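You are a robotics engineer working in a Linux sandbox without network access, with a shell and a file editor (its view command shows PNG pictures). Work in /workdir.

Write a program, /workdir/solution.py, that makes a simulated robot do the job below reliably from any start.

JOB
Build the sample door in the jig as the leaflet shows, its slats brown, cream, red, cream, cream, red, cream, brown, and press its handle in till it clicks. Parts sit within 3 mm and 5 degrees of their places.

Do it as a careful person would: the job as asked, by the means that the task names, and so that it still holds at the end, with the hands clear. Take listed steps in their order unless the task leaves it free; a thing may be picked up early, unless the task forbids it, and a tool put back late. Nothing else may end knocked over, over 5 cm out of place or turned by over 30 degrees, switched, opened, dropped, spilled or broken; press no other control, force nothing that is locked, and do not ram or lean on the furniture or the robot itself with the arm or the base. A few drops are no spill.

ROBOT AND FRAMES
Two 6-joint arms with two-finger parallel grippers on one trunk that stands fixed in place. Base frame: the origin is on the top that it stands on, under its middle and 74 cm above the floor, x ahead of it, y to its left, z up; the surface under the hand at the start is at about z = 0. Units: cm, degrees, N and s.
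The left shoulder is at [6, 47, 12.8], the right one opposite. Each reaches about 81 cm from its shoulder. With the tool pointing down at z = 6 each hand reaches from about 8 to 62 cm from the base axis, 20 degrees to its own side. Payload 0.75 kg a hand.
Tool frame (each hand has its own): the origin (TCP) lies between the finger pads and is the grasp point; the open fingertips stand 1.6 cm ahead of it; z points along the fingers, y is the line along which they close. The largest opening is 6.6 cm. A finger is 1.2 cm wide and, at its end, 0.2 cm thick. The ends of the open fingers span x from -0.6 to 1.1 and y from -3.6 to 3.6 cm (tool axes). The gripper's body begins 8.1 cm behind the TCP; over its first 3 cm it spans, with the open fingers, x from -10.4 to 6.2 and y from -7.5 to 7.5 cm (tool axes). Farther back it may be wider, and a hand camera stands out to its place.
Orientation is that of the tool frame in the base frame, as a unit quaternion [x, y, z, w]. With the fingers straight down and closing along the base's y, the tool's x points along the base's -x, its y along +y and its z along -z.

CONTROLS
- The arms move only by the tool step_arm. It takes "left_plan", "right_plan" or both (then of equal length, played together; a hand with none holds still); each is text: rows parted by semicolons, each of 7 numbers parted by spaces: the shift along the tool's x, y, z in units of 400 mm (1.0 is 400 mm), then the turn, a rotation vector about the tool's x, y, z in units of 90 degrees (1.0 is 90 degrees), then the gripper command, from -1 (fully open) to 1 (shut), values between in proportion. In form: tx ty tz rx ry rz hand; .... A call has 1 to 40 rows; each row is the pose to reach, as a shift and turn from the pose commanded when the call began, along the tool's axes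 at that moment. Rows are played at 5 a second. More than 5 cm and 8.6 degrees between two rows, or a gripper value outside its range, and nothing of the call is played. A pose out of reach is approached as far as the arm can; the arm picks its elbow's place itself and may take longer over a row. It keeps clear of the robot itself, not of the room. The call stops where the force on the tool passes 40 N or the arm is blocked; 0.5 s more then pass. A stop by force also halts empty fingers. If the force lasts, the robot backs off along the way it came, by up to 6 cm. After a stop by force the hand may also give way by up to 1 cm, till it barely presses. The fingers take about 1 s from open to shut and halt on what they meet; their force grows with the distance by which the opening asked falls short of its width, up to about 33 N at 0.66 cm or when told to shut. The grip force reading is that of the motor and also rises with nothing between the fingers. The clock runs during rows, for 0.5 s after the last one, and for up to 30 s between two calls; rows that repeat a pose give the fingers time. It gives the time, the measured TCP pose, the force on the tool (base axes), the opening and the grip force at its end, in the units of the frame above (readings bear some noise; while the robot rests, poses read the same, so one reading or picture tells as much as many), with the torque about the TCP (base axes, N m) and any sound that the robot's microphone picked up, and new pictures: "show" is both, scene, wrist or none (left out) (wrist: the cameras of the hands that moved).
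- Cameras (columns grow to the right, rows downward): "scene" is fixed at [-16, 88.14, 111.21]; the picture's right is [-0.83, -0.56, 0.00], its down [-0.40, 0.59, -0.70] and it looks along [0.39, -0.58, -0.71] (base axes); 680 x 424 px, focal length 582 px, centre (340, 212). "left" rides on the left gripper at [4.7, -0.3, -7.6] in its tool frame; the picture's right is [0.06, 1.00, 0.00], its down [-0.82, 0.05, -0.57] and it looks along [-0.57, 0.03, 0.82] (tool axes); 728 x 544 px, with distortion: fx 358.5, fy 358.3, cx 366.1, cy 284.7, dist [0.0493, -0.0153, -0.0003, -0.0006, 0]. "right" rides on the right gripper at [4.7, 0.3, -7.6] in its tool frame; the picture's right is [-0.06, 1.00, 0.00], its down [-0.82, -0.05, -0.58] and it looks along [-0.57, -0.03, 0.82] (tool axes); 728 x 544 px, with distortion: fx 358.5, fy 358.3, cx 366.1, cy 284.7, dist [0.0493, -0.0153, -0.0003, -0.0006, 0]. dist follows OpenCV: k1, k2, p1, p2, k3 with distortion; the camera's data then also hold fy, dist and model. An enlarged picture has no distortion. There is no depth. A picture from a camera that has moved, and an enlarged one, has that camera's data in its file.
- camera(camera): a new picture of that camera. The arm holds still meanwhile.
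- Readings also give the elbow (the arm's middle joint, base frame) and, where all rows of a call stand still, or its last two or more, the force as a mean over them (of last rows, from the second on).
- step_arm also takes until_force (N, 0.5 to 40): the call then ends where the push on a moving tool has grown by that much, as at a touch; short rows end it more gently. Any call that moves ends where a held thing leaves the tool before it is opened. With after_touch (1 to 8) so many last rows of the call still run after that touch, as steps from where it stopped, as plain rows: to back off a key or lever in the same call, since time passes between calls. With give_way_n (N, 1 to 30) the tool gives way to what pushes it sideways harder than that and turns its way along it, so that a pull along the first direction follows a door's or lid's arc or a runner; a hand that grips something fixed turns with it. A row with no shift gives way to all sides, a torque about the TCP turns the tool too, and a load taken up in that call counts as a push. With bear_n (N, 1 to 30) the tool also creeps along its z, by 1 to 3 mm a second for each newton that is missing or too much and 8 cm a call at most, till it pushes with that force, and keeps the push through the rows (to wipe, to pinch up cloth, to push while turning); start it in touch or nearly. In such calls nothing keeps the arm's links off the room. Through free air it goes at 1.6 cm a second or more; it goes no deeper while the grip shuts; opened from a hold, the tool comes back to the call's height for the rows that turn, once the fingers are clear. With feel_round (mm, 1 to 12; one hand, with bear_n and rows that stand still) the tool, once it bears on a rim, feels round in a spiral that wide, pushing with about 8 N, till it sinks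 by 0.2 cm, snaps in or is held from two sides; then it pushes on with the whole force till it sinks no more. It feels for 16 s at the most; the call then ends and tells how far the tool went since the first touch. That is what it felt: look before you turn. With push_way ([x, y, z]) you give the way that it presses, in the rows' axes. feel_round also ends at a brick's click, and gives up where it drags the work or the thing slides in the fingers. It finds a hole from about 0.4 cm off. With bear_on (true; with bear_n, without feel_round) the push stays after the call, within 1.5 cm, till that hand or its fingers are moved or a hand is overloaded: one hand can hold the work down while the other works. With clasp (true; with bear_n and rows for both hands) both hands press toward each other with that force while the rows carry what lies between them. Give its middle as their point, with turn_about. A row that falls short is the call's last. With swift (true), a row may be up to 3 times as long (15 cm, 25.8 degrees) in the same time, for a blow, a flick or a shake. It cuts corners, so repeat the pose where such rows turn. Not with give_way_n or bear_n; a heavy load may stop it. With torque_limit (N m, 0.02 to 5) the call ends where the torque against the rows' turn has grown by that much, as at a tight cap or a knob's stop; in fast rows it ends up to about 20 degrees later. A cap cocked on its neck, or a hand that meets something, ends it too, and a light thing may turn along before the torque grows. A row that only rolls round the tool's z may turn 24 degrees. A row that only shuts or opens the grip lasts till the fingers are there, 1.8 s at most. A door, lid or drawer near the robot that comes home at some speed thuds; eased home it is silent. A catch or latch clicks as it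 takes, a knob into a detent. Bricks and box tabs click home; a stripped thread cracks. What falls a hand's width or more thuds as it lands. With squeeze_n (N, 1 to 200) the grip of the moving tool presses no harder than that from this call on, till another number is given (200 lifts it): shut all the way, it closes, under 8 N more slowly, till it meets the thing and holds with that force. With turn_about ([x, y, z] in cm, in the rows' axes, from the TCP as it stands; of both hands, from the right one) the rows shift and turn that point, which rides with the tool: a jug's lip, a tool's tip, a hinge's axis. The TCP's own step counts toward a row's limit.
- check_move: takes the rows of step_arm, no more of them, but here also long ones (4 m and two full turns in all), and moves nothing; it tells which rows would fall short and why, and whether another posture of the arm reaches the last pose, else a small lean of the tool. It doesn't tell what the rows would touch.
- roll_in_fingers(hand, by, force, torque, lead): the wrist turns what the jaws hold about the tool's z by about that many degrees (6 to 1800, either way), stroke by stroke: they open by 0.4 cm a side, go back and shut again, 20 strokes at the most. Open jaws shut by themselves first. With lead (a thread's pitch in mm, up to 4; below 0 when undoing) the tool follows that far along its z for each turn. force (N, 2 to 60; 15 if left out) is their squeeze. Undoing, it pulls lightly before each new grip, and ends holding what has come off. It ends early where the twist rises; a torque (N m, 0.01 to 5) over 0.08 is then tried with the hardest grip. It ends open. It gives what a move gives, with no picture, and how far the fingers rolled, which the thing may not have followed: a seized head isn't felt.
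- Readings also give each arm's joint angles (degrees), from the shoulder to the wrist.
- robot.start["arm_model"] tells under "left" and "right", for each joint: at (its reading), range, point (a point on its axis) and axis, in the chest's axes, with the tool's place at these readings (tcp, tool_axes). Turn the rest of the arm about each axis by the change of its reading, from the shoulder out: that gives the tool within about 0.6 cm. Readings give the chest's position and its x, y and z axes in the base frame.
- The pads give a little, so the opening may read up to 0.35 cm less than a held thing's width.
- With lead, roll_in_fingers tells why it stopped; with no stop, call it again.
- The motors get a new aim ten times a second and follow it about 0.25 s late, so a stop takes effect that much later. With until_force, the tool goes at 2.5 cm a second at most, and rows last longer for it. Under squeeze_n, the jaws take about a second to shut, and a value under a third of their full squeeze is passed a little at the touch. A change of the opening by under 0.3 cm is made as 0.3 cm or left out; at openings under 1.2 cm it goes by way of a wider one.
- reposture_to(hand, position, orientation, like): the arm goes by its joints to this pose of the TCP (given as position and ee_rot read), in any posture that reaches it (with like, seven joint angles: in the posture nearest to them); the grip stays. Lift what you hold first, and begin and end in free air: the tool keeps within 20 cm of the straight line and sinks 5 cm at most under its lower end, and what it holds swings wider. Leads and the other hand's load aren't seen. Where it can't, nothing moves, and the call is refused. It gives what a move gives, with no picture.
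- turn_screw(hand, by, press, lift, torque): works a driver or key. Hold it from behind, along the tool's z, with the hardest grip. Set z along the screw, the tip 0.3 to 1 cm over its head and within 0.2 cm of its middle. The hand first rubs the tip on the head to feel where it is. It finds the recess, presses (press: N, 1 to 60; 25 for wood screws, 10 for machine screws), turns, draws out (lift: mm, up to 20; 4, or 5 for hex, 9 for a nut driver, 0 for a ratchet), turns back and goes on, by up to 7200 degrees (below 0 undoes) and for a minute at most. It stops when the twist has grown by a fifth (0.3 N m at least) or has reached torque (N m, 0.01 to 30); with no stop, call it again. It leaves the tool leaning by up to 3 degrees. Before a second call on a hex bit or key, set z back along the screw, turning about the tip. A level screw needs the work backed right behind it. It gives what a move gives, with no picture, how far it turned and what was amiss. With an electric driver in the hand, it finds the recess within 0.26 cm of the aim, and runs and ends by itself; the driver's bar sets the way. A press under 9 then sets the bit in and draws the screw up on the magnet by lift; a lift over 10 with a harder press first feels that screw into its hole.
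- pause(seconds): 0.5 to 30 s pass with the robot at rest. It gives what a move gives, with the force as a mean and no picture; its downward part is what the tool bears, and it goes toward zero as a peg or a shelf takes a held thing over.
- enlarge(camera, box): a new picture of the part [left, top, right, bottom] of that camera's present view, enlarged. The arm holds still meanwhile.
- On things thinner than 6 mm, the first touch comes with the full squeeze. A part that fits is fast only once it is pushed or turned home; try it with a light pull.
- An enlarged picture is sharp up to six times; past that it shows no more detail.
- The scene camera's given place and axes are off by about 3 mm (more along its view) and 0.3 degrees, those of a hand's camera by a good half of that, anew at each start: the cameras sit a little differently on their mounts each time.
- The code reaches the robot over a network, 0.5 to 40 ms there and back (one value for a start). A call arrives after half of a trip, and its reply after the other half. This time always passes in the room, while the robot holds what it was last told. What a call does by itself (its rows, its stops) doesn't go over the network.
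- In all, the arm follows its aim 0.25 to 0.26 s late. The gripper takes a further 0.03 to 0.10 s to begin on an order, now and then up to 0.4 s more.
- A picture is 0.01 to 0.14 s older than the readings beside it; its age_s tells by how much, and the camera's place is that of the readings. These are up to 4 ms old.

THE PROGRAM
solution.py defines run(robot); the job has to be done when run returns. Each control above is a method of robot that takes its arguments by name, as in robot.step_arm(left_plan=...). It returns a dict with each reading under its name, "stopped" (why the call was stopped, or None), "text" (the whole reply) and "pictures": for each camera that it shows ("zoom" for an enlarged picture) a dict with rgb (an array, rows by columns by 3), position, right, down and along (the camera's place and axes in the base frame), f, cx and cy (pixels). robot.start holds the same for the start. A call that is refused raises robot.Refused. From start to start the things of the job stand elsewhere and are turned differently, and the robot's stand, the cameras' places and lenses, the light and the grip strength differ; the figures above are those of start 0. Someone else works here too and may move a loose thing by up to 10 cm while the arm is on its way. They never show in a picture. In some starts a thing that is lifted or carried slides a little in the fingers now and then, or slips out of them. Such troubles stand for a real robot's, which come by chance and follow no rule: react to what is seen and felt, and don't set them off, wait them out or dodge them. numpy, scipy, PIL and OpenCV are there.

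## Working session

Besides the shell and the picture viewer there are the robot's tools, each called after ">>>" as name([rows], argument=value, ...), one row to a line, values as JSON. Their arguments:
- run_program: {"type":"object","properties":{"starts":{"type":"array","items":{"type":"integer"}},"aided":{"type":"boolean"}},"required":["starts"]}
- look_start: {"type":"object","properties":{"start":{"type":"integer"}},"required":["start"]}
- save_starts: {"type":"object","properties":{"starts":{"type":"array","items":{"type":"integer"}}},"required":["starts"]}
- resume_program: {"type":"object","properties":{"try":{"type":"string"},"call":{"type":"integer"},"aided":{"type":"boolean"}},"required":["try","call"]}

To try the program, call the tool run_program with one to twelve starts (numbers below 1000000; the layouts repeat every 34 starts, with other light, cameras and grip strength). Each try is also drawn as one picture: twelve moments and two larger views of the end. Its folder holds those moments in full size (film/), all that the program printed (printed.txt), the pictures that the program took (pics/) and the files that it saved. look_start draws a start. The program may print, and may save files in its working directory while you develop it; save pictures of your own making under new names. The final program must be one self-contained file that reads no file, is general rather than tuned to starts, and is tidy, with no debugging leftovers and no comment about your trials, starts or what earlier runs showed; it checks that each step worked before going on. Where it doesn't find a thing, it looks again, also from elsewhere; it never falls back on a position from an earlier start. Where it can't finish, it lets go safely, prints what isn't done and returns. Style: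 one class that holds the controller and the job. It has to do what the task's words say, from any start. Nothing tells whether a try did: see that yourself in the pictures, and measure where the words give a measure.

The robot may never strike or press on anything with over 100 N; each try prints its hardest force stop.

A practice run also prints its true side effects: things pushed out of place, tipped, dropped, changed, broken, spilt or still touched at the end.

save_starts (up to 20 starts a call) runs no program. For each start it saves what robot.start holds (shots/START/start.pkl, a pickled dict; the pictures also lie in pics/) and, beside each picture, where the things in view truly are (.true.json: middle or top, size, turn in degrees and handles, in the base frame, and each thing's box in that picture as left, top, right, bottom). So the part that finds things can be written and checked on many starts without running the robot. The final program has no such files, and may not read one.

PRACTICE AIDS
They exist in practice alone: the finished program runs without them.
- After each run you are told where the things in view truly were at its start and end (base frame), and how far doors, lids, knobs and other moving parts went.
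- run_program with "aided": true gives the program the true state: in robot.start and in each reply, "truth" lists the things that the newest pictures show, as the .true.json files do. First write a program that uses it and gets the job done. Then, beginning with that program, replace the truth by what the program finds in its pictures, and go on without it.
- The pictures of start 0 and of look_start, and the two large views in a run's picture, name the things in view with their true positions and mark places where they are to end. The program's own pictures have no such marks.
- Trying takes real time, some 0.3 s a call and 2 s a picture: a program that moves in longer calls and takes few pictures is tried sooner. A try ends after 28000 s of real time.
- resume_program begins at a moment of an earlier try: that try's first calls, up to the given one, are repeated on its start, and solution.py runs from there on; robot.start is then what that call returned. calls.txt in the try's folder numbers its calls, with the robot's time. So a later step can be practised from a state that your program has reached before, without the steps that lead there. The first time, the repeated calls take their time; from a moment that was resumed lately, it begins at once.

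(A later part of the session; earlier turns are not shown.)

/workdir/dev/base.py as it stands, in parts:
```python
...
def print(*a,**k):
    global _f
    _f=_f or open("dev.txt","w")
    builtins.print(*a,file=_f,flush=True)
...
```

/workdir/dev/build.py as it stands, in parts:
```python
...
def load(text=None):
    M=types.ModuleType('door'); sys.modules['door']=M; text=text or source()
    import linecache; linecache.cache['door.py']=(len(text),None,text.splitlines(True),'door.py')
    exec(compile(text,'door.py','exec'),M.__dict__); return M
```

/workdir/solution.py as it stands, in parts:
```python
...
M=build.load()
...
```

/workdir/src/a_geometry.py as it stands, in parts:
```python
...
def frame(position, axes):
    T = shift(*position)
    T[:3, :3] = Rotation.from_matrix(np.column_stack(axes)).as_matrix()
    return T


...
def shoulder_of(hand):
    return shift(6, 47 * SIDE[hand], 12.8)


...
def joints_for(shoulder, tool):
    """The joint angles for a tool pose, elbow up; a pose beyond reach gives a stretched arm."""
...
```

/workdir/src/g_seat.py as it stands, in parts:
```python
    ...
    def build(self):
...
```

```bash
cd /workdir && cat runs/016_start3/dev.txt | cut -c1-200 | sed -n '1,400p' | grep -n "" | sed -n '14,175p'
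```

```text
14:  fit 14 call 31 0:0.00 | [0. 0. 0. 0. 0. 0.] 0.0s
15:  fit 15 call 33 0:0.00 | [0. 0. 0. 0. 0. 0.] 0.0s
16:  fit 16 call 35 85:0.91 | [ 0.02 -0.04 -0.06 -0.09 -0.13  0.05] 0.1s
17:  fit 17 call 37 43:0.74 | [-0.09  0.06  0.01 -0.03 -0.16  0.04] 0.1s
18:  fit 18 call 39 0:0.00 | [0. 0. 0. 0. 0. 0.] 0.0s
19:  fit 19 call 41 0:0.00 | [0. 0. 0. 0. 0. 0.] 0.0s
20:  fit 20 call 43 105:0.90 | [ 0.02  0.16  0.01  0.17  0.2  -0.05] 0.1s
21:  fit 21 call 45 0:0.00 | [0. 0. 0. 0. 0. 0.] 0.0s
22:SURVEY 74.7 [ 36.29 -10.55] offset [ 0.35 -0.33] worst 0.8 minrank 1.00  ['leaflet', 'stand']
23:STEP 0 None call 45 t 74.7
24:inspect ['stile'] call 45 t 74.7 real 59
25:STEP 0 None call 47 t 77.6
26:pick ['stile'] call 47 t 77.6 real 61
27:  fit 22 call 49 25:0.96 | [-0.04 -0.13  0.11  0.06  0.07  0.01] [-0.18 -0.12  0.   -0.    0.01  0.2 ] 0.0s
28:  settle r True n=0 0.10 0.20
29:  fit 23 call 51 25:0.96 | [ 0.01  0.05 -0.13  0.04 -0.04  0.01] [ 0.04  0.02 -0.    0.01 -0.03 -0.11] 0.0s
30:  settle r True n=0 0.04 0.27
31:  grip r 0.0 -> 3.12 F 32.9 n=2
32:STEP 0 right call 55 t 90.8
33:watch ['stile'] call 55 t 90.8 real 69
34:  fit 24 call 61 36:0.97 70:0.96 | [-0.03 -0.05  0.05  0.36 -0.53 -0.02] [-0.   -0.36  0.18  0.03  0.44  0.05] [-0.01  0.1   0.09  0.21  0.06 -0.08] 0.2s
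35:  settle r True n=1 0.08 0.28
36:  fit 25 call 65 45:0.84 79:0.95 | [-0.26 -0.02 -0.12  0.27 -0.73  0.37] [ 0.09 -0.16  0.03  0.7   0.22  0.18] [-0.2  -0.02  0.02 -0.04  0.36  0.02] 0.2s
37:  fit 26 call 68 33:0.70 67:0.90 | [-0.03 -0.02 -0.02  0.62  0.06  0.46] [ 0.04  0.19  0.2   0.02  0.44 -0.53] [-0.22 -0.06  0.01 -0.11  0.38  0.04] 0.2s
38:  fit 27 call 68 33:1.00 68:0.93 | [-0.08 -0.2  -0.44 -0.23  0.07 -0.01] [ 0.03 -0.4   0.15 -0.02  0.33 -0.22] [-0.09  0.06  0.06  0.12  0.15  0.01] 0.1s
39:  grip r 4.8 -> 4.83 F 0.0 n=1
40:confirm ['right'] call 72 t 118.3 real 98
41:  fit 28 call 73 16:0.94 51:0.69 | [ 0.03  0.11 -0.   -0.    0.15 -0.08] [ 0.01 -0.32  0.21  0.14  0.3  -0.14] 0.1s
42:  heights [-0. -0.]
43:STEP 1 None call 73 t 118.3
44:inspect ['stile'] call 73 t 118.3 real 98
45:STEP 1 None call 75 t 127.0
46:pick ['stile'] call 75 t 127.0 real 105
47:  fit 29 call 77 27:0.96 | [-0.07 -0.09  0.12  0.08  0.02 -0.02] [-0.    0.17  0.   -0.    0.01 -0.77] 0.0s
48:  settle r True n=0 0.11 0.42
49:  fit 30 call 79 27:1.00 | [-0.01  0.03 -0.17  0.12 -0.01  0.06] [ 0.03  0.02 -0.   -0.   -0.06 -0.04] 0.0s
50:  settle r True n=0 0.06 0.15
51:  grip r 0.0 -> 3.12 F 33.3 n=2
52:STEP 1 right call 83 t 139.0
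53:watch ['stile'] call 83 t 139.0 real 115
54:PRINT Part 2: there is no view of the stile's place.
55:recover [] call 83 t 139.0 real 115
56:  grip r 0.0 -> 3.12 F 33.0 n=2
57:STEP 1 right call 86 t 142.7
58:watch ['stile'] call 86 t 142.7 real 118
59:PRINT Part 2: there is no view of the stile's place.
60:recover [] call 86 t 142.7 real 118
61:  grip r 0.0 -> 3.12 F 32.8 n=2
62:STEP 1 right call 88 t 144.2
63:watch ['stile'] call 88 t 144.2 real 120
64:PRINT Part 2: there is no view of the stile's place.
65:recover [] call 88 t 144.2 real 120
66:  grip r 0.0 -> 3.12 F 32.9 n=2
67:STEP 1 right call 90 t 145.7
68:watch ['stile'] call 90 t 145.7 real 121
69:PRINT Part 2: there is no view of the stile's place.
70:recover [] call 90 t 145.7 real 121
71:  grip r 0.0 -> 3.12 F 33.2 n=2
72:STEP 1 right call 92 t 147.2
73:watch ['stile'] call 92 t 147.2 real 122
74:PRINT Part 2: there is no view of the stile's place.
75:recover [] call 92 t 147.2 real 122
76:  grip r 0.0 -> 3.12 F 33.7 n=2
77:STEP 1 right call 94 t 148.7
78:watch ['stile'] call 94 t 148.7 real 124
79:PRINT Part 2: there is no view of the stile's place.
80:recover [] call 94 t 148.7 real 124
81:  grip r 0.0 -> 3.12 F 32.5 n=2
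82:STEP 1 right call 96 t 150.2
83:watch ['stile'] call 96 t 150.2 real 125
84:  fit 31 call 100 56:1.00 43:0.91 0:0.00 | [ 0.15 -0.13 -0.02  0.43 -0.29 -0.26] [-0.1  -0.06  0.41  0.03 -0.27  0.  ] [ 0.13  0.09  0.11 -0.04 -0.03  0.13] 0.3s
85:  settle r True n=1 0.09 0.48
86:  fit 32 call 104 59:0.88 41:0.98 0:0.00 | [-0.12  0.02 -0.05  0.07 -0.94 -0.42] [ 0.03  0.01 -0.09  0.63  0.14  0.19] [ 0.11  0.06  0.01 -0.14 -0.04  0.3 ] 0.1s
87:  fit 33 call 107 57:0.98 36:0.89 0:0.00 | [-0.15  0.04 -0.22  0.32  0.24  0.02] [-0.   -0.13  0.18  0.4  -0.04  0.17] [ 0.07 -0.09  0.04 -0.31  0.1   0.46] 0.2s
88:  grip r 4.8 -> 4.83 F 0.1 n=1
89:confirm ['right'] call 111 t 175.5 real 150
90:  fit 34 call 112 27:1.00 6:1.00 0:0.00 | [ 0.    0.1  -0.01  0.03  0.03  0.05] [-0.13 -0.04  0.38  0.16 -0.05 -0.09] [0. 0. 0. 0. 0. 0.] 0.1s
91:  heights [-0.01 -0.01]
92:STEP 2 None call 112 t 175.5
93:pick ['rail'] call 112 t 175.5 real 151
94:  fit 35 call 114 18:1.00 | [ 0.   -0.02 -0.    0.08  0.01  0.01] [ 0.03 -0.    0.    0.01 -0.03  0.38] 0.1s
95:  settle r True n=0 0.06 0.11
96:  fit 36 call 116 17:1.00 | [-0.02  0.01  0.05 -0.09 -0.   -0.06] [-0.02  0.    0.   -0.    0.01 -0.29] 0.0s
97:  settle r True n=0 0.07 0.20
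98:  grip r 0.0 -> 1.79 F 33.1 n=2
99:STEP 2 right call 120 t 189.0
100:hand_over ['right'] call 120 t 189.0 real 160
101:  fit 37 call 126 42:0.24 | [ 0.63 -0.02  0.23 -1.04 -6.23  0.  ] [-0.1  -0.12  0.08 -0.04 -0.04  0.  ] [-0.24 -0.12  0.12 -0.23 -0.27 -0.28] 0.1s
102:  fit 38 call 126 38:0.39 | [  2.21   0.04  -1.55   9.49 -19.16  -4.04] [-0.06  0.07  0.01 -0.01  0.01 -0.02] [ 0.08  0.14  0.07 -0.11  0.14  0.06] 0.1s
103:PRINT Part 3: the rail isn't made out in the right hand.
104:recover [] call 126 t 207.2 real 176
105:  grip r 0.0 -> 1.79 F 32.7 n=2
106:STEP 2 right call 128 t 209.0
107:hand_over ['right'] call 128 t 209.0 real 177
108:  fit 39 call 132 31:0.65 | [-0.76  0.01 -0.19 -0.5  -0.78  1.58] [ 0.49  0.22  0.1  -0.1   0.39  0.85] [ 0.13  0.04 -0.41  0.38  0.04  0.01] 0.1s
109:  fit 40 call 132 33:0.55 | [-0.72  0.08 -0.26 -2.9  -0.9   1.7 ] [ 0.32  0.18  0.1  -0.09  0.28  0.62] [ 0.07  0.06 -0.24  0.15  0.05  0.  ] 0.1s
110:  fit 41 call 135 30:0.50 | [-0.09  0.   -0.06  0.27  0.19  0.06] [ 0.15  0.12 -0.01 -0.01  0.08  0.2 ] [ 0.16  0.07 -0.19  0.18  0.13  0.16] 0.1s
111:  fit 42 call 135 28:0.43 | [-0.5  -0.   -0.47  1.51 -0.03  0.26] [-0.1  -0.04  0.03  0.04 -0.13 -0.2 ] [-0.1   0.    0.12 -0.14 -0.14 -0.14] 0.1s
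112:PRINT Part 3: the rail isn't made out in the right hand.
113:recover [] call 135 t 216.7 real 185
114:  grip r 0.0 -> 1.79 F 32.8 n=2
115:STEP 2 right call 138 t 220.5
116:hand_over ['right'] call 138 t 220.5 real 188
117:  fit 43 call 146 33:0.55 | [-0.06  0.01 -0.07  0.46 -0.66 -0.12] [ 0.16 -0.01  0.06 -0.08 -0.05  0.11] [-0.   -0.02 -0.14 -0.09 -0.05 -0.03] 0.0s
118:  fit 44 call 146 42:0.36 | [  0.48   0.01   0.91  10.38 -21.88  -0.47] [-0.17  0.05  0.02  0.01  0.01 -0.03] [ 0.05  0.15  0.25 -0.2  -0.05  0.16] 0.1s
119:  fit 45 call 149 33:0.45 | [ 0.03 -0.01 -0.04 -0.06  2.62  0.19] [-0.02  0.36 -0.67  0.54  0.12 -0.04] [ 0.24  0.12  0.03 -0.05 -0.04  0.32] 0.1s
120:  fit 46 call 149 34:0.47 | [ 0.71 -0.   -1.03  0.11 -0.31 -0.8 ] [-0.15  0.09 -0.27  0.24  0.12 -0.07] [ 0.06 -0.04  0.07  0.1   0.12  0.1 ] 0.1s
121:PRINT Part 3: the rail isn't made out in the right hand.
122:recover [] call 149 t 246.6 real 209
123:  grip r 0.0 -> 1.79 F 31.9 n=2
124:STEP 2 right call 152 t 250.4
125:hand_over ['right'] call 152 t 250.4 real 212
126:  fit 47 call 156 31:0.26 | [-0.21  0.01 -0.07  0.53  0.43  0.03] [ 0.11  0.1  -0.04 -0.03 -0.01  0.07] [ 0.08  0.08 -0.05 -0.06  0.01  0.09] 0.1s
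127:  fit 48 call 156 41:0.24 | [ -2.01   0.02   1.83  -7.15 -13.38   2.12] [ 0.07  0.15  0.03 -0.11  0.    0.07] [ 0.1   0.19  0.02 -0.09  0.05  0.13] 0.1s
128:PRINT Part 3: the rail isn't made out in the right hand.
129:recover [] call 156 t 254.1 real 216
130:  grip r 0.0 -> 1.79 F 33.4 n=2
131:STEP 2 right call 158 t 255.8
132:hand_over ['right'] call 158 t 255.8 real 217
133:  fit 49 call 164 40:0.28 | [-0.09 -0.03 -0.01 -1.1  -8.87 -0.56] [ 0.11  0.09 -0.01 -0.03  0.08  0.17] [ 0.04  0.05 -0.01 -0.02  0.01  0.  ] 0.0s
134:  fit 50 call 164 39:0.26 | [  1.65  -0.18   0.52  -6.45 -24.16  -2.8 ] [-0.06 -0.04  0.01  0.04  0.01 -0.08] [-0.02 -0.02  0.01  0.02  0.   -0.01] 0.1s
135:PRINT Part 3: the rail isn't made out in the right hand.
136:recover [] call 164 t 273.1 real 231
137:  grip r 0.0 -> 1.79 F 33.0 n=2
138:STEP 2 right call 166 t 274.8
139:hand_over ['right'] call 166 t 274.8 real 232
140:  fit 51 call 172 31:0.19 | [ 0.03  0.01 -0.1   0.47  0.78  0.01] [-0.02  0.03 -0.02  0.    0.   -0.01] [ 0.06  0.03  0.01 -0.01  0.06  0.06] 0.1s
141:  fit 52 call 172 37:0.65 | [  0.55   0.09   0.73  -1.48 -23.1    1.05] [-0.21 -0.04  0.04 -0.02 -0.01 -0.07] [-0.07 -0.01  0.18 -0.18 -0.04 -0.09] 0.1s
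142:  fit 53 call 175 29:0.62 | [0.21 0.   0.05 0.24 1.1  0.02] [-0.26 -0.14 -0.01  0.01 -0.02 -0.11] [-0.01 -0.21  0.18  0.    0.02 -0.  ] 0.1s
143:  fit 54 call 175 30:0.67 | [ 1.15  0.06  0.26  3.6   0.61 -0.2 ] [-0.24  0.    0.08 -0.03 -0.02 -0.09] [-0.13  0.06  0.25 -0.27 -0.01 -0.2 ] 0.0s
144:  settle l True n=0 0.10 0.19
145:  grip l 0.0 -> 2.89 F 32.8 n=2
146:  grip r 3.3 -> 3.31 F 0.0 n=1
147:STEP 2 left call 180 t 300.5
148:watch ['rail'] call 180 t 300.5 real 254
149:  fit 55 call 184 56:0.96 80:0.97 85:0.99 39:1.00 | [ 0.61  0.08  0.52  0.5  -2.02  0.86] [ 0.04 -0.03 -0.17  0.32 -0.    0.15] [ 0.04 -0.14 -0.18 -0.08 -0.31 -0.11] 0.4s
150:  settle l True n=0 0.08 0.43
151:  fit 56 call 187 55:0.93 80:0.99 78:0.99 37:1.00 | [-0.05  0.    0.02  0.14 -0.18 -0.03] [ 0.   -0.   -0.08  0.29  0.11  0.05] [ 0.02 -0.11 -0.18 -0.06 -0.28 -0.12] 0.2s
152:  fit 57 call 190 48:0.96 81:0.99 73:0.99 38:1.00 | [-0.12 -0.01  0.04  0.33 -0.14  0.08] [ 0.07  0.05 -0.09  0.18 -0.19  0.3 ] [ 0.03 -0.15 -0.17 -0.1  -0.29 -0.12] 0.3s
153:  grip l 3.6 -> 3.61 F 0.8 n=1
154:confirm ['left'] call 194 t 322.6 real 276
155:  fit 58 call 195 9:0.33 12:1.00 19:0.89 0:0.00 | [ 0.    0.04 -0.92 -0.87 -0.36 -0.01] [-0.08 -0.07  0.04 -0.07  0.03 -0.02] [ 0.01  0.01 -0.   -0.23  0.4  -0.81] 0.1s
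156:  heights None
157:  fit 59 call 197 36:0.42 105:0.93 10:1.00 40:1.00 | [ 0.01  0.04  0.49 -0.56 -2.55 -0.59] [ 0.04 -0.02  0.07  0.06 -0.42  0.06] [ 0.02  0.   -0.   -0.04  0.38 -0.33] 0.3s
158:  fit 60 call 197 37:0.41 105:0.93 10:1.00 40:1.00 | [ 0.04  0.07 -0.69 -0.51 -2.58 -0.65] [ 0.04 -0.03  0.06  0.05 -0.42  0.06] [ 0.02  0.   -0.   -0.04  0.36 -0.31] 0.1s
159:  fit 61 call 197 40:0.40 115:0.93 10:1.00 35:0.97 | [ 0.02  0.08  0.51  0.25  0.37 -0.17] [-0.02 -0.01  0.08  0.07 -0.26  0.03] [ 0.02  0.   -0.   -0.02  0.38 -0.33] 0.1s
160:  fit 62 call 197 37:0.27 115:0.93 10:1.00 37:0.95 | [ 0.03  0.05 -0.35  2.73  0.49 -0.34] [-0.   -0.02  0.07  0.05 -0.31  0.04] [ 0.02  0.   -0.   -0.03  0.37 -0.32] 0.1s
161:  fit 63 call 197 39:0.67 114:0.92 10:1.00 39:0.95 | [ 0.03  0.02  0.96  1.93  0.06 -0.4 ] [-0.   -0.02  0.07  0.05 -0.32  0.05] [ 0.02  0.   -0.   -0.03  0.37 -0.33] 0.1s
162:  fit 64 call 197 39:0.67 115:0.92 10:1.00 39:0.95 | [ 0.03  0.02 -0.24  1.94  0.05 -0.4 ] [-0.01 -0.02  0.07  0.05 -0.3   0.05] [ 0.02  0.   -0.   -0.03  0.37 -0.33] 0.1s
163:  fit 65 call 197 38:0.68 115:0.92 10:1.00 39:0.95 | [ 0.03  0.02 -1.43  1.95  0.05 -0.35] [-0.01 -0.02  0.07  0.05 -0.31  0.05] [ 0.02  0.   -0.   -0.03  0.37 -0.33] 0.1s
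164:  fit 66 call 197 19:0.68 115:0.93 10:1.00 39:0.95 | [-0.01  0.03  0.52  0.27  0.06 -0.07] [-0.01 -0.    0.08  0.08 -0.29  0.03] [ 0.02  0.   -0.   -0.02  0.4  -0.35] 0.1s
165:  fit 67 call 197 24:0.58 114:0.93 10:1.00 37:0.95 | [-0.    0.03 -0.72 -0.65 -0.71 -0.1 ] [-0.02 -0.01  0.08  0.07 -0.27  0.03] [ 0.02  0.   -0.   -0.02  0.39 -0.35] 0.1s
166:  fit 68 call 197 20:0.45 114:0.93 10:1.00 38:0.95 | [-0.01  0.04  0.68 -0.34  0.11 -0.08] [-0.02 -0.01  0.08  0.07 -0.28  0.03] [ 0.02  0.   -0.   -0.02  0.39 -0.35] 0.1s
167:  fit 69 call 197 15:0.60 114:0.93 10:1.00 42:0.95 | [-0.01  0.03 -0.78 -0.53  0.31 -0.07] [-0.02 -0.    0.08  0.08 -0.28  0.02] [ 0.02  0.   -0.   -0.02  0.4  -0.36] 0.1s
168:  fit 70 call 197 20:0.60 115:0.91 10:1.00 41:0.95 | [-0.01  0.05  1.23  0.38  0.16 -0.11] [-0.02 -0.    0.08  0.08 -0.27  0.04] [ 0.02  0.   -0.   -0.02  0.4  -0.36] 0.2s
169:  fit 71 call 197 20:0.60 115:0.92 10:1.00 41:0.95 | [-0.01  0.05  0.04  0.39  0.14 -0.12] [-0.02 -0.    0.08  0.08 -0.27  0.03] [ 0.02  0.   -0.   -0.02  0.4  -0.36] 0.1s
170:  fit 72 call 197 20:0.60 114:0.91 10:1.00 41:0.95 | [-0.01  0.05 -1.16  0.41  0.14 -0.14] [-0.01 -0.01  0.08  0.07 -0.28  0.03] [ 0.02  0.   -0.   -0.02  0.4  -0.36] 0.1s
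171:  fit 73 call 197 16:0.06 114:0.93 10:1.00 45:0.96 | [ 0.    0.    0.15 -0.01  0.29  0.  ] [-0.   -0.01  0.08  0.07 -0.31  0.04] [ 0.02  0.   -0.   -0.02  0.39 -0.35] 0.1s
172:  fit 74 call 197 13:0.08 114:0.92 10:1.00 47:0.96 | [ 0.    0.    0.04 -0.    0.08  0.  ] [-0.01 -0.01  0.07  0.06 -0.31  0.04] [ 0.02  0.   -0.   -0.03  0.39 -0.35] 0.1s
173:  fit 75 call 197 11:0.00 114:0.92 10:1.00 48:0.96 | [0. 0. 0. 0. 0. 0.] [-0.01 -0.01  0.07  0.06 -0.3   0.04] [ 0.02  0.   -0.   -0.02  0.39 -0.35] 0.1s
174:  fit 76 call 197 7:0.00 114:0.92 10:1.00 48:0.96 | [0. 0. 0. 0. 0. 0.] [-0.01 -0.01  0.07  0.06 -0.3   0.04] [ 0.02  0.   -0.   -0.02  0.39 -0.35] 0.1s
175:  fit 77 call 197 1:0.00 114:0.92 10:1.00 48:0.96 | [0. 0. 0. 0. 0. 0.] [-0.01 -0.01  0.07  0.06 -0.3   0.04] [ 0.02  0.   -0.   -0.02  0.39 -0.35] 0.1s
```

```bash
cd /workdir && cat dev/mont.py && python - <<'EOF'
import cv2,numpy as np
f=lambda n: cv2.imread(f'runs/016_start3/fits/{n:03d}.jpg')
a=np.hstack([f(35),f(36)]); 
rows=[a,f(37),f(41)]
cv2.imwrite('pics/m.png',cv2.resize(np.vstack(rows),None,fx=0.9,fy=0.9,interpolation=cv2.INTER_AREA))
EOF
```

```text
import cv2,numpy as np,sys
# usage: mont.py out cols scale rot files...
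out,cols,sc,rot=sys.argv[1],int(sys.argv[2]),float(sys.argv[3]),int(sys.argv[4])
ims=[cv2.imread(f) for f in sys.argv[5:]]
if rot: ims=[cv2.rotate(i,cv2.ROTATE_180) for i in ims]
ims=[cv2.resize(i,None,fx=sc,fy=sc,interpolation=cv2.INTER_AREA if sc<1 else cv2.INTER_CUBIC) for i in ims]
H=max(i.shape[0] for i in ims);W=max(i.shape[1] for i in ims)
rows=(len(ims)+cols-1)//cols
M=np.zeros((rows*H,cols*W,3),np.uint8)
for k,i in enumerate(ims): M[k//cols*H:k//cols*H+i.shape[0],k%cols*W:k%cols*W+i.shape[1]]=i
cv2.imwrite(out,M)
```

View /workdir/pics/m.png

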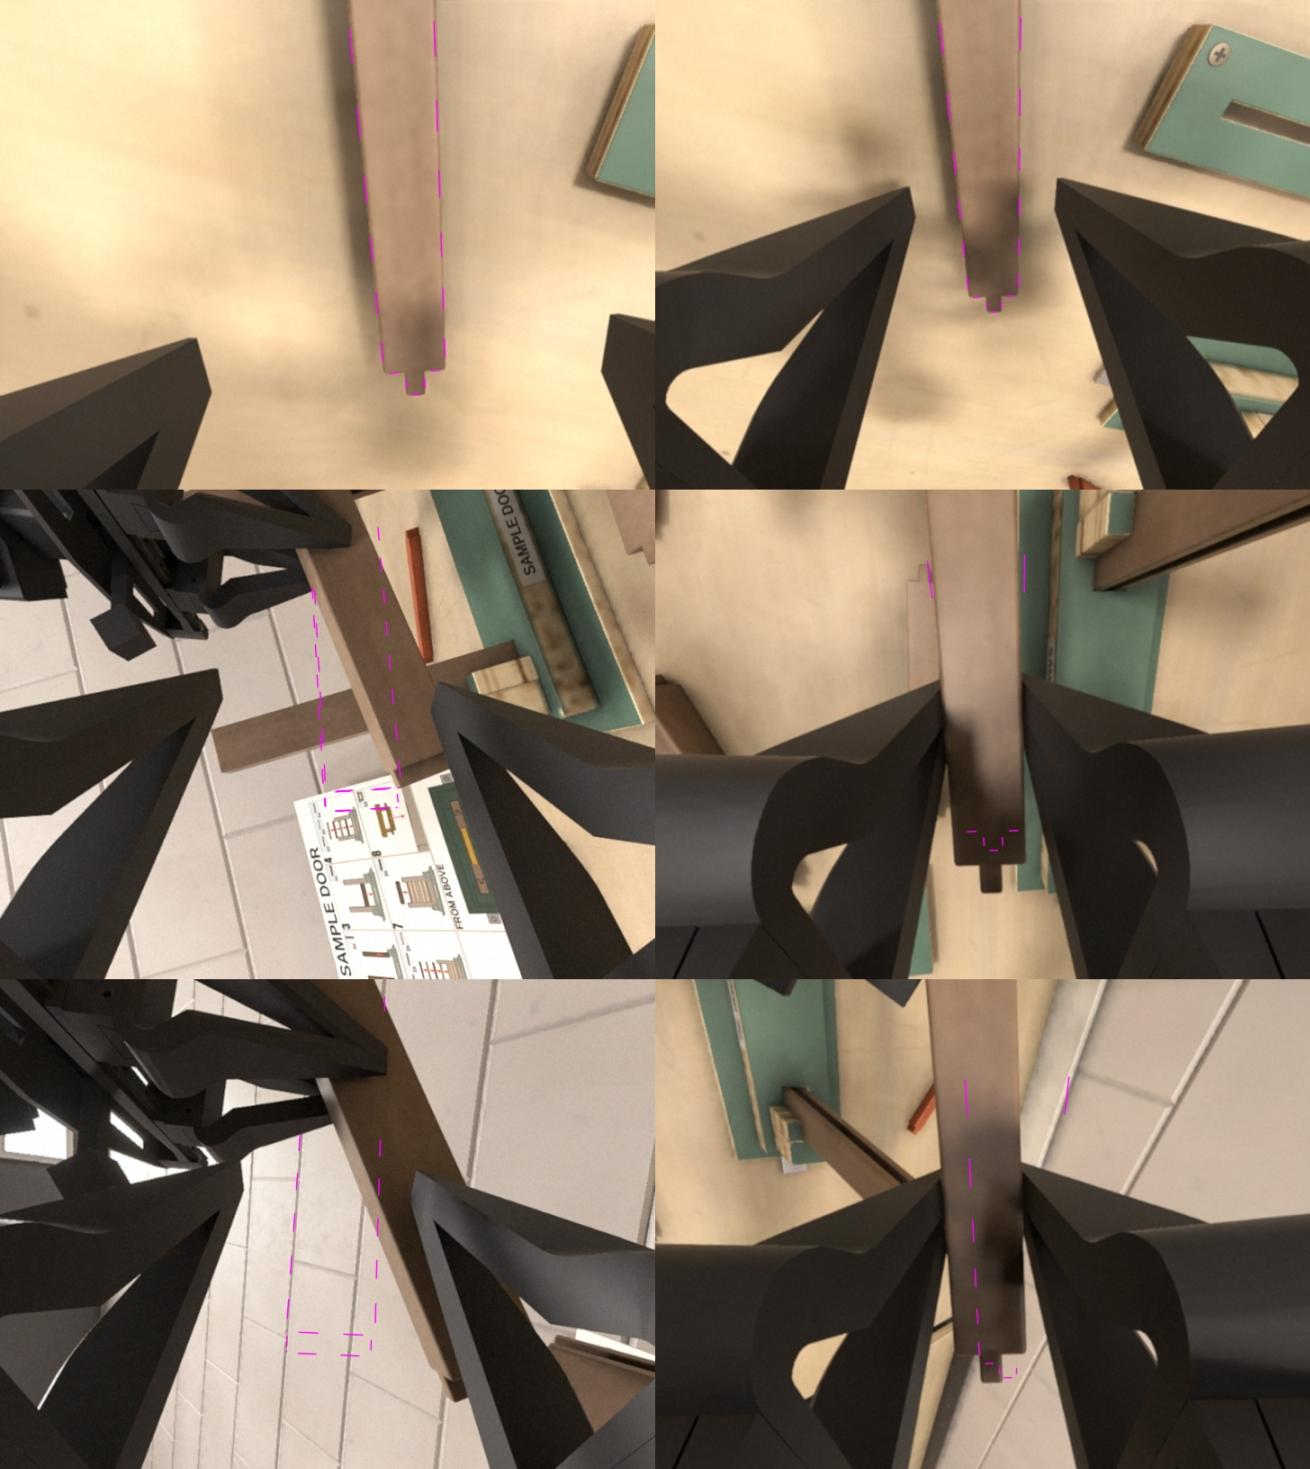

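```bash
cd /workdir && python - <<'EOF'
import pickle,numpy as np
C=pickle.load(open('runs/016_start23/calls.pkl','rb'))
keys=set()
for n,name,k,r in C:
    keys|=set(r)
    t=r['text']
    if any(w in t.lower() for w in('click','sound','thud','heard','microph')): print(n,name,[l for l in t.split('\n') if not l.startswith(('left_','right_','chest','time'))])
print(keys)
for n,name,k,r in C:
    if 222<=n<=228: print(n,name,len(k.get('right_plan','').split(';')),r.get('right_position'),r.get('right_force'),r.get('right_torque'),r.get('right_grip_width'),r['stopped'])
for n,name,k,r in C:
    if 736<=n<=752: print(n,name,len(k.get('right_plan','').split(';')),r.get('right_position'),r.get('right_force'),r.get('right_grip_width'),r['stopped'])
print(C[745][3]['text'])
EOF
grep -n "settle . False" -B3 runs/016_start23/dev.txt | grep -v note | cut -c1-200
```

```text
763 step_arm ["left joints allow a turn about the tool's z of: [200.0, -150.0]", 'heard: snap', 'stops so far: 1, the hardest at 40 N']
{'stopped in row 4 (right hand)', 'right_grip_width', '1.48 times; it has an f, cx and cy of its own', '1.91 times; it has an f, cx and cy of its own', '2.20 times; it has an f, cx and cy of its own', 'left_force', 'time_s', 'left_grip_force', '1.73 times; it has an f, cx and cy of its own', '1.19 times; it has an f, cx and cy of its own', '1.81 times; it has an f, cx and cy of its own', '1.98 times; it has an f, cx and cy of its own', '1.85 times; it has an f, cx and cy of its own', 'heard', 'chest position', '2.09 times; it has an f, cx and cy of its own', '1.86 times; it has an f, cx and cy of its own', "right joints allow a turn about the tool's z of", 'stops so far', 'right_grip_force', '2.34 times; it has an f, cx and cy of its own', '1.89 times; it has an f, cx and cy of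 its own', '1.02 times; it has an f, cx and cy of its own', 'left_ee_rot', '2.00 times; it has an f, cx and cy of its own', '1.74 times; it has an f, cx and cy of its own', '1.59 times; it has an f, cx and cy of its own', 'right_joint angles', '1.14 times; it has an f, cx and cy of its own', '1.79 times; it has an f, cx and cy of its own', '1.94 times; it has an f, cx and cy of its own', 'chest axes', '2.02 times; it has an f, cx and cy of its own', 'taken', 'left_torque', '2.08 times; it has an f, cx and cy of its own', 'right_force', '1.80 times; it has an f, cx and cy of its own', 'left_joint angles', '2.17 times; it has an f, cx and cy of its own', 'stopped', '2.48 times; it has an f, cx and cy of its own', '1.87 times; it has an f, cx and cy of its own', '1.34 times; it has an f, cx and cy of its own', 'right_position', '1.11 times; it has an f, cx and cy of its own', 'right_elbow', 'left_grip_width', 'text', 'right_mean force', '1.04 times; it has an f, cx and cy of its own', 'right_torque', '2.76 times; it has an f, cx and cy of its own', 'left_mean force', 'left_elbow', '1.99 times; it has an f, cx and cy of its own', '1.44 times; it has an f, cx and cy of its own', 'left_position', "left joints allow a turn about the tool's z of", 'right_ee_rot', '2.77 times; it has an f, cx and cy of its own', '1.58 times; it has an f, cx and cy of its own', '2.16 times; it has an f, cx and cy of its own', '1.77 times; it has an f, cx and cy of its own'}
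222 enlarge 1 None None None None None
223 camera 1 None None None None None
224 step_arm 20 [40.44, 8.44, 8.0] [-1.7, -2.7, 1.6] [-0.02, 0.06, 0.01] 1.48 None
225 step_arm 1 [40.43, 8.47, 8.12] [-1.1, -2.3, 1.0] [-0.03, 0.0, 0.02] 2.19 None
226 step_arm 5 [38.22, 6.58, 7.49] [1.2, 2.9, -2.7] [-0.08, 0.07, 0.05] 2.18 None
227 step_arm 4 [35.51, 4.52, 7.59] [1.5, 0.9, 0.7] [0.18, -0.11, -0.07] 6.56 stopped in row 4 (right hand): the force on the tool passed its limit at 40 N (the readings are from after the stop); the commanded pose is now the measured one
228 camera 1 None None None None None
736 enlarge 1 None None None None
737 camera 1 None None None None
738 step_arm 7 [39.13, 8.63, 28.52] [0.1, 0.6, 0.6] 1.1 None
739 enlarge 1 None None None None
740 camera 1 None None None None
741 step_arm 32 [39.66, 8.64, 27.03] [1.9, 2.0, -0.9] 1.1 None
742 enlarge 1 None None None None
743 camera 1 None None None None
744 step_arm 1 [39.73, 8.51, 27.11] [1.3, 3.2, -1.0] 1.8 None
745 step_arm 5 [37.74, 6.48, 26.74] [2.2, 4.2, -0.1] 1.8 None
746 step_arm 4 [34.14, 3.07, 27.03] [1.4, 3.0, -0.8] 1.8 None
747 camera 1 None None None None
748 step_arm 1 [34.12, 2.97, 27.04] [1.1, 2.6, -0.5] 1.8 None
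749 step_arm 1 [34.11, 2.97, 27.05] [0.7, 2.5, -0.2] 1.8 None
750 step_arm 1 [34.11, 2.95, 27.07] [0.8, 2.0, -0.9] 1.8 None
751 step_arm 1 [34.1, 2.95, 27.07] [2.1, 3.2, -0.9] 1.8 None
752 step_arm 1 [34.1, 2.94, 27.08] [1.0, 2.0, -0.3] 1.8 None
time_s: 1112.2
left_position: [35.16, 16.85, 34.28]
left_ee_rot: [0.765, 0.511, 0.103, 0.379]
left_force: [0.3, -1.1, -0.1]
left_torque: [0.04, 0.01, 0.0]
left_grip_width: 6.6
left_grip_force: 0.0
left_joint angles: [48.5, -15.0, 0.0, 95.9, -6.8, 53.3, -62.2]
left_elbow: [4.7, 48.49, 43.3]
right_position: [34.14, 3.07, 27.03]
right_ee_rot: [0.654, -0.297, 0.25, -0.649]
right_force: [1.4, 3.0, -0.8]
right_torque: [-0.04, 0.05, 0.04]
right_grip_width: 1.8
right_grip_force: 0.1
right_joint angles: [68.9, 11.5, 0.0, 105.0, -132.3, 34.1, 51.8]
right_elbow: [10.19, -36.0, 41.0]
right joints allow a turn about the tool's z of: [120.0, -220.0]
chest position: [-0.02, 0.0, 12.8]
chest axes: [[1.0, 0.0, 0.0], [0.0, 1.0, 0.0], [0.0, 0.0, 1.0]]
stops so far: 1, the hardest at 40 N
33-hand_over ['right'] call 56 t 96.3 real 72
34-  fit 24 call 62 36:0.86 | [-0.07  0.09 -0.02  0.27  0.3  -1.49] [ 0.19 -0.01 -0.09 -0.01 -0.05  0.34] [-0.18  0.   -0.06  0.15 -0.32 -0.03] 0.1s
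35-  fit 25 call 65 37:0.97 | [ 0.03 -0.    0.07 -0.12 -0.26  0.73] [ 0.07 -0.03 -0.11  0.25  0.07 -0.02] [-0.18  0.   -0.05  0.    0.03 -0.25] 0.1s
36:  settle l False n=5 0.36 0.75
--
162:  settle r False n=5 0.37 0.50
--
390:  settle l False n=5 0.29 0.25
--
465:  settle r False n=5 0.26 0.46
```

```bash
cd /workdir && ls runs/016_start23/fits | tail -20 && grep -n "^  fit" runs/016_start23/dev.txt | tail -22 | cut -c1-220; python dev/mont.py pics/m.png 2 0.8 0 runs/016_start3/fits/063.jpg runs/016_start3/fits/058.jpg
```

```text
159.jpg
159.pkl
160.jpg
160.pkl
161.jpg
161.pkl
162.jpg
162.pkl
163.jpg
163.pkl
164.jpg
164.pkl
165.jpg
165.pkl
166.jpg
166.pkl
167.jpg
167.pkl
168.jpg
168.pkl
682:  fit 147 call 665 65:0.74 44:1.00 17:0.88 6:1.00 0:0.00 3:0.00 | [ 0.04  0.01 -0.02 -0.35  0.06 -0.11] [ 0.07 -0.03 -0.01 -0.06  0.02  0.33] [ 0.03  0.    0.02  0.01 -0.07  0.1 ] 0.2s
683:  fit 148 call 665 63:0.95 44:1.00 15:1.00 7:1.00 0:0.00 5:1.00 | [ 0.05  0.25  0.01 -1.68 -0.1   0.11] [-0.07 -0.02 -0.04  0.05 -0.11  0.11] [-0.01  0.02  0.06  0.04 -0.02  0.05] 0.3s
685:  fit 149 call 668 33:0.94 39:1.00 23:1.00 20:1.00 2:1.00 7:1.00 | [-0.02  0.05  0.05  0.55  0.08 -0.01] [-0.09  0.   -0.02  0.12  0.   -0.14] [-0.03 -0.1   0.12 -0.09  0.01  0.03] 0.2s
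692:  fit 150 call 673 28:1.00 0:0.00 24:1.00 0:0.00 14:0.79 10:1.00 | [-0.02  0.06 -0.06 -0.38 -0.14 -0.16] [ 0.02  0.13 -0.01 -0.17 -0.08  0.08] [ 0.01 -0.   -0.03  0.08  0.32  0.66] 0.2s
697:  fit 151 call 675 68:0.96 | [-0.01 -0.02  0.01  0.04 -0.03 -0.04] [ 0.01 -0.05  0.    0.04 -0.03  0.17] 0.1s
700:  fit 152 call 677 66:0.92 | [ 0.03  0.   -0.   -0.01  0.03  0.02] [-0.   -0.01  0.   -0.02  0.01  0.11] 0.0s
712:  fit 153 call 689 78:0.96 | [-0.03  0.09  0.02 -0.22 -0.14  0.25] [-0.03  0.07  0.    0.13 -0.03 -0.02] [-0.04 -0.1  -0.04  0.05  0.07 -0.21] 0.1s
714:  fit 154 call 692 76:0.97 | [ 0.04  0.03  0.03  0.02 -0.14 -0.02] [-0.06  0.05  0.01  0.09  0.01 -0.03] [-0.03 -0.09  0.   -0.04  0.05 -0.17] 0.1s
732:  fit 155 call 708 70:0.91 47:0.98 29:0.97 29:0.97 14:0.93 11:1.00 | [-0.28 -0.05  0.04 -0.03 -0.14  0.56] [ 0.11  0.07 -0.14 -0.07  0.09 -0.01] [-0.06  0.04  0.01 -0.06  0.15 -0.06] 0.2s
736:  fit 156 call 712 69:0.83 36:0.94 0:0.00 26:0.92 0:0.00 2:0.50 | [ 0.12 -0.    0.04  0.1   0.24  0.06] [-0.03  0.04  0.02 -0.18 -0.01 -0.02] [-0.06  0.03 -0.   -0.07  0.15  0.01] 0.2s
738:  fit 157 call 715 63:0.84 37:0.97 32:0.97 31:0.90 1:1.00 3:1.00 | [ 0.02 -0.05  0.07 -0.41 -0.23  0.18] [-0.06  0.09 -0.05  0.05  0.04 -0.04] [-0.02  0.07  0.08 -0.03  0.11 -0.1 ] 0.2s
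745:  fit 158 call 720 18:1.00 0:0.00 0:0.00 11:1.00 14:1.00 6:1.00 | [-0.03  0.04 -0.01 -0.   -0.08 -0.15] [-0.08  0.02 -0.05 -0.1  -0.06 -0.  ] [0. 0. 0. 0. 0. 0.] 0.1s
750:  fit 159 call 723 90:0.80 | [ 0.   -0.03  0.01  0.13 -0.01 -0.02] [0.01 0.   0.   0.1  0.01 0.31] 0.1s
751:  fit 160 call 723 90:0.79 | [-0.   -0.01 -0.    0.01 -0.   -0.  ] [0.01 0.06 0.03 0.43 0.29 0.35] 0.1s
755:  fit 161 call 726 55:0.89 | [ 0.   -0.02 -0.02 -0.03  0.02  0.08] [ 0.01  0.02  0.   -0.04 -0.05 -0.1 ] 0.1s
769:  fit 162 call 737 82:0.90 22:0.91 0:0.00 21:1.00 1:1.00 46:1.00 | [ 0.11  0.07 -0.15  0.33  0.28 -0.27] [-0.06 -0.1  -0.12  0.05 -0.11  0.21] [ 0.12  0.23  0.17  0.05 -0.33  0.2 ] 0.6s
772:  fit 163 call 740 66:0.79 22:0.95 1:0.00 18:1.00 1:1.00 28:0.96 | [-0.14  0.02 -0.02 -0.03  0.05  0.12] [-0.09 -0.04  0.13 -0.32  0.09  0.04] [-0.01  0.1   0.09 -0.07 -0.12  0.15] 0.2s
774:  fit 164 call 743 66:0.86 25:0.92 0:0.00 16:1.00 6:1.00 18:1.00 | [ 0.06  0.06 -0.06 -0.06  0.29  0.04] [-0.04 -0.05  0.13 -0.27  0.18 -0.34] [ 0.    0.09  0.06 -0.06 -0.05  0.03] 0.2s
780:  fit 165 call 747 65:0.86 3:1.00 3:1.00 5:1.00 0:0.00 16:0.81 | [ 0.04  0.06  0.14 -0.44 -0.11 -0.91] [ 0.01  0.02 -0.03 -0.13 -0.13 -0.02] [-0.   -0.01 -0.    0.09 -0.03  0.21] 0.1s
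823:  fit 166 call 773 67:0.94 44:0.80 11:0.91 38:1.00 6:1.00 38:0.97 | [ 0.01  0.04  0.02 -1.11  0.02  0.21] [-0.04  0.03  0.05 -0.21 -0.02  0.04] [ 0.   -0.01  0.02  0.22  0.21  0.32] 0.2s
863:  fit 167 call 796 67:0.88 0:0.00 20:1.00 39:1.00 8:1.00 38:1.00 | [-0.01  0.04 -0.02 -1.66  0.2   0.26] [ 0.12  0.03 -0.02  0.03 -0.31 -0.1 ] [ 0.    0.01 -0.01 -0.27 -0.06 -0.28] 0.1s
900:  fit 168 call 816 75:0.84 54:0.72 39:1.00 30:1.00 11:0.73 35:0.97 | [-0.03 -0.02  0.06 -1.25  0.54  0.11] [ 0.14 -0.12  0.02 -0.34 -0.13 -0.29] [-0.01 -0.02  0.01  0.15  0.28  0.23] 0.2s
```

View /workdir/pics/m.png

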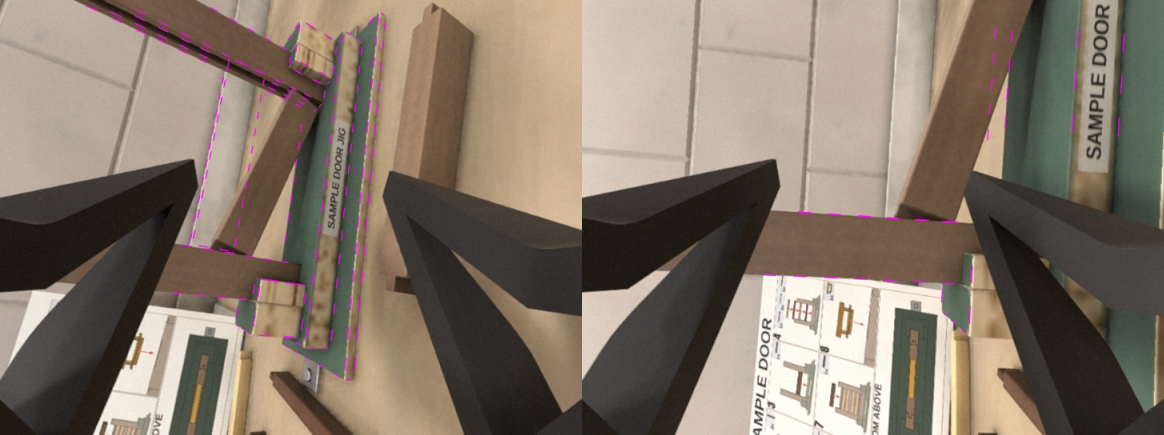

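```bash
cd /workdir && python - <<'EOF'
import pickle,numpy as np,sys
sys.path.insert(0,'dev'); import build; M=build.load()
np.set_printoptions(suppress=True,precision=2,linewidth=200)
C=pickle.load(open('runs/016_start23/calls.pkl','rb'))
for h,a,b in(('left',63,72),('right',248,257),('left',415,424),('right',479,488)):
  for n,name,k,r in C:
    if a<=n<=b and name=='step_arm' and h+'_plan' in k:
        T=M.frame(r[h+'_position'],M.Rotation.from_quat(r[h+'_ee_rot']).as_matrix().T)
        rows=k[h+'_plan'].split(';'); last=np.array(rows[-1].split(),float)
        print(n,len(rows),last[:6]*([40]*3+[90]*3),np.array(r[h+'_position']),M.joints_for(M.shoulder_of(h),T),r[h+'_force'],r[h+'_torque'])
  print()
EOF
```

```text
63 5 [ 0.36 -0.02  4.25  0.81 -0.3  -0.53] [34.81  4.89 15.6 ] [-74.87  21.86 114.36 112.39  65.59 136.94] [-0.4, 2.7, 0.1] [-0.02, -0.06, 0.09]
66 4 [ 0.05 -0.08  3.05  0.18  0.16 -0.49] [37.81  3.88 15.43] [-70.94  24.59 110.15 115.59  62.52 136.63] [-0.8, 2.0, 0.8] [0.0, 0.0, 0.09]
67 1 [ 0.27  0.03 -0.2  -0.23  0.1  -0.12] [37.61  3.62 15.36] [-71.34  24.88 109.71 115.1   62.64 136.82] [0.0, 2.6, 0.5] [-0.03, -0.05, 0.0]
68 1 [-0.72 -0.51 -0.07  0.15 -0.41 -0.28] [37.7   3.81 15.22] [-71.11  24.7  110.1  115.18  62.29 136.99] [0.2, -3.3, -1.2] [0.0, -0.09, 0.05]
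69 1 [ 0.   -0.38 -0.01  0.84  0.01  0.18] [37.73  3.85 15.39] [-71.05  24.53 110.17 115.35  62.37 137.03] [1.0, -2.2, -1.8] [0.0, 0.06, 0.01]
70 1 [ 0.34 -0.48  0.01  0.26 -0.   -0.7 ] [37.73  3.79 15.65] [-71.1   24.36 109.95 115.22  62.41 137.37] [0.1, 0.4, -2.1] [0.03, 0.02, -0.02]
71 1 [ 0.19  1.12  0.04 -0.65 -0.02  0.53] [37.75  3.85 15.79] [-71.11  24.42 109.97 115.47  62.98 136.8 ] [-0.5, 2.7, 0.8] [0.0, 0.01, -0.03]

248 5 [-0.59 -0.03  4.13  0.76 -0.68 -1.33] [28.62 21.34 20.53] [  79.59   43.78   60.72 -101.89   30.43  149.19] [-0.2, -3.5, -0.3] [0.0, -0.06, -0.08]
251 4 [-0.11  0.15  3.08 -0.08 -0.25 -0.06] [30.62 23.72 20.35] [ 78.21  51.57  46.58 -91.84  28.9  137.15] [-1.3, -4.3, 0.3] [-0.02, 0.01, -0.06]
252 1 [ 0.76 -0.75  0.11  0.36  0.66 -0.75] [30.6  23.78 19.96] [ 78.09  51.67  47.01 -92.48  28.32 137.92] [0.4, -0.9, 0.4] [-0.01, 0.03, -0.05]
253 1 [-0.45  0.2   0.06 -0.02 -0.84 -0.31] [30.8  23.79 19.61] [ 78.02  52.2   46.65 -92.69  28.62 137.38] [-0.7, -4.4, 1.0] [0.03, 0.04, 0.08]
254 1 [-0.48  0.75 -0.48 -0.32  0.11  0.38] [30.79 23.78 19.56] [ 77.99  52.14  46.82 -92.77  28.51 137.28] [0.9, 3.8, -0.8] [0.05, -0.04, 0.07]
255 1 [-0.12  0.23 -0.11 -0.11  0.02  0.9 ] [30.7  23.77 19.4 ] [ 78.1   52.14  46.82 -91.81  28.63 137.03] [1.2, 1.1, -0.9] [-0.01, 0.08, 0.1]
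256 1 [-0.35  0.3  -0.07 -0.48 -0.45 -0.19] [30.65 23.77 19.45] [ 78.19  52.16  46.73 -91.77  28.87 137.  ] [0.5, 2.3, -0.9] [0.01, 0.05, 0.06]

415 5 [ 0.38 -0.45  4.47 -2.09  0.99 -0.78] [29.75 -5.11 16.87] [-68.36  21.39  78.98  11.55  45.72 119.58] [-1.7, 2.7, -0.5] [0.07, 0.01, 0.04]
418 3 [ 0.39 -0.09  2.61  0.24  0.31  0.15] [30.96 -6.47 15.13] [-67.77  25.32  76.29  11.96  44.02 119.82] [-2.1, 1.8, -0.3] [0.05, 0.05, 0.01]
419 1 [-0.16  0.06  0.31  0.39 -0.84 -1.24] [30.98 -6.62 14.75] [-67.77  26.1   75.5   11.67  44.67 118.8 ] [-0.6, 4.1, -0.4] [-0.1, -0.07, -0.03]
420 1 [ 0.08  0.13 -0.08  0.01  0.02 -0.02] [30.94 -6.7  14.89] [-67.73  26.28  74.82  11.05  45.38 119.02] [-1.3, 2.1, -0.9] [-0.08, -0.03, -0.01]
421 1 [ 0.26  0.06 -0.61 -0.66  0.84  1.13] [31.06 -6.84 14.98] [-67.73  26.38  74.68  11.38  44.99 119.68] [1.0, -3.4, 1.4] [0.03, 0.03, -0.02]
422 1 [-0.14 -0.1  -0.02 -0.03 -0.06  0.07] [31.01 -6.73 14.78] [-67.75  26.31  75.12  11.5   44.81 119.79] [0.2, -2.8, 0.7] [0.03, 0.04, 0.01]
423 1 [-0.04  0.06 -0.11 -0.22 -0.22 -0.9 ] [30.95 -6.68 14.62] [-67.69  26.23  75.52  11.14  44.47 119.47] [1.3, -3.7, 1.0] [0.12, 0.0, 0.02]

479 5 [ 0.15 -0.4   3.73  1.53  0.52 -0.53] [20.19 17.8  19.78] [  73.44   30.15   71.06   35.87   24.58 -146.53] [-1.2, -3.8, 0.0] [-0.04, 0.04, 0.04]
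482 4 [ 0.08 -0.03  2.94 -0.3  -0.08 -0.04] [20.26 20.59 18.53] [  74.34   36.62   62.34   31.31   25.75 -141.58] [-1.8, -4.7, -1.0] [0.07, -0.01, 0.01]
483 1 [-0.06  0.3   0.23 -0.44 -0.21  0.44] [20.17 20.71 18.16] [  74.32   37.28   61.51   31.23   26.72 -140.88] [-1.0, -3.8, -0.7] [0.08, -0.05, -0.02]
484 1 [ 0.2  -0.42 -0.63  0.52  0.77 -0.2 ] [20.36 20.71 18.01] [  74.32   37.31   61.79   30.61   26.06 -140.33] [1.2, 3.3, 0.7] [-0.05, 0.06, 0.02]
485 1 [-0.07 -0.12 -0.14  0.06 -0.03  0.14] [20.35 20.65 17.81] [  74.38   37.25   62.2    30.41   25.74 -140.4 ] [1.4, 4.5, 0.1] [0.01, -0.01, 0.04]
486 1 [ 0.11 -0.78 -0.34  0.47  0.03 -0.16] [20.32 20.54 17.67] [  74.4    37.2    62.27   29.74   26.16 -139.49] [1.2, 1.7, -1.5] [0.03, 0.0, 0.02]
487 1 [ 0.27 -0.39 -0.22  0.8  -0.05 -0.23] [20.06 20.71 18.05] [  74.42   37.21   61.93   31.72   26.26 -141.61] [0.8, 3.0, -1.3] [-0.03, 0.0, 0.01]
```

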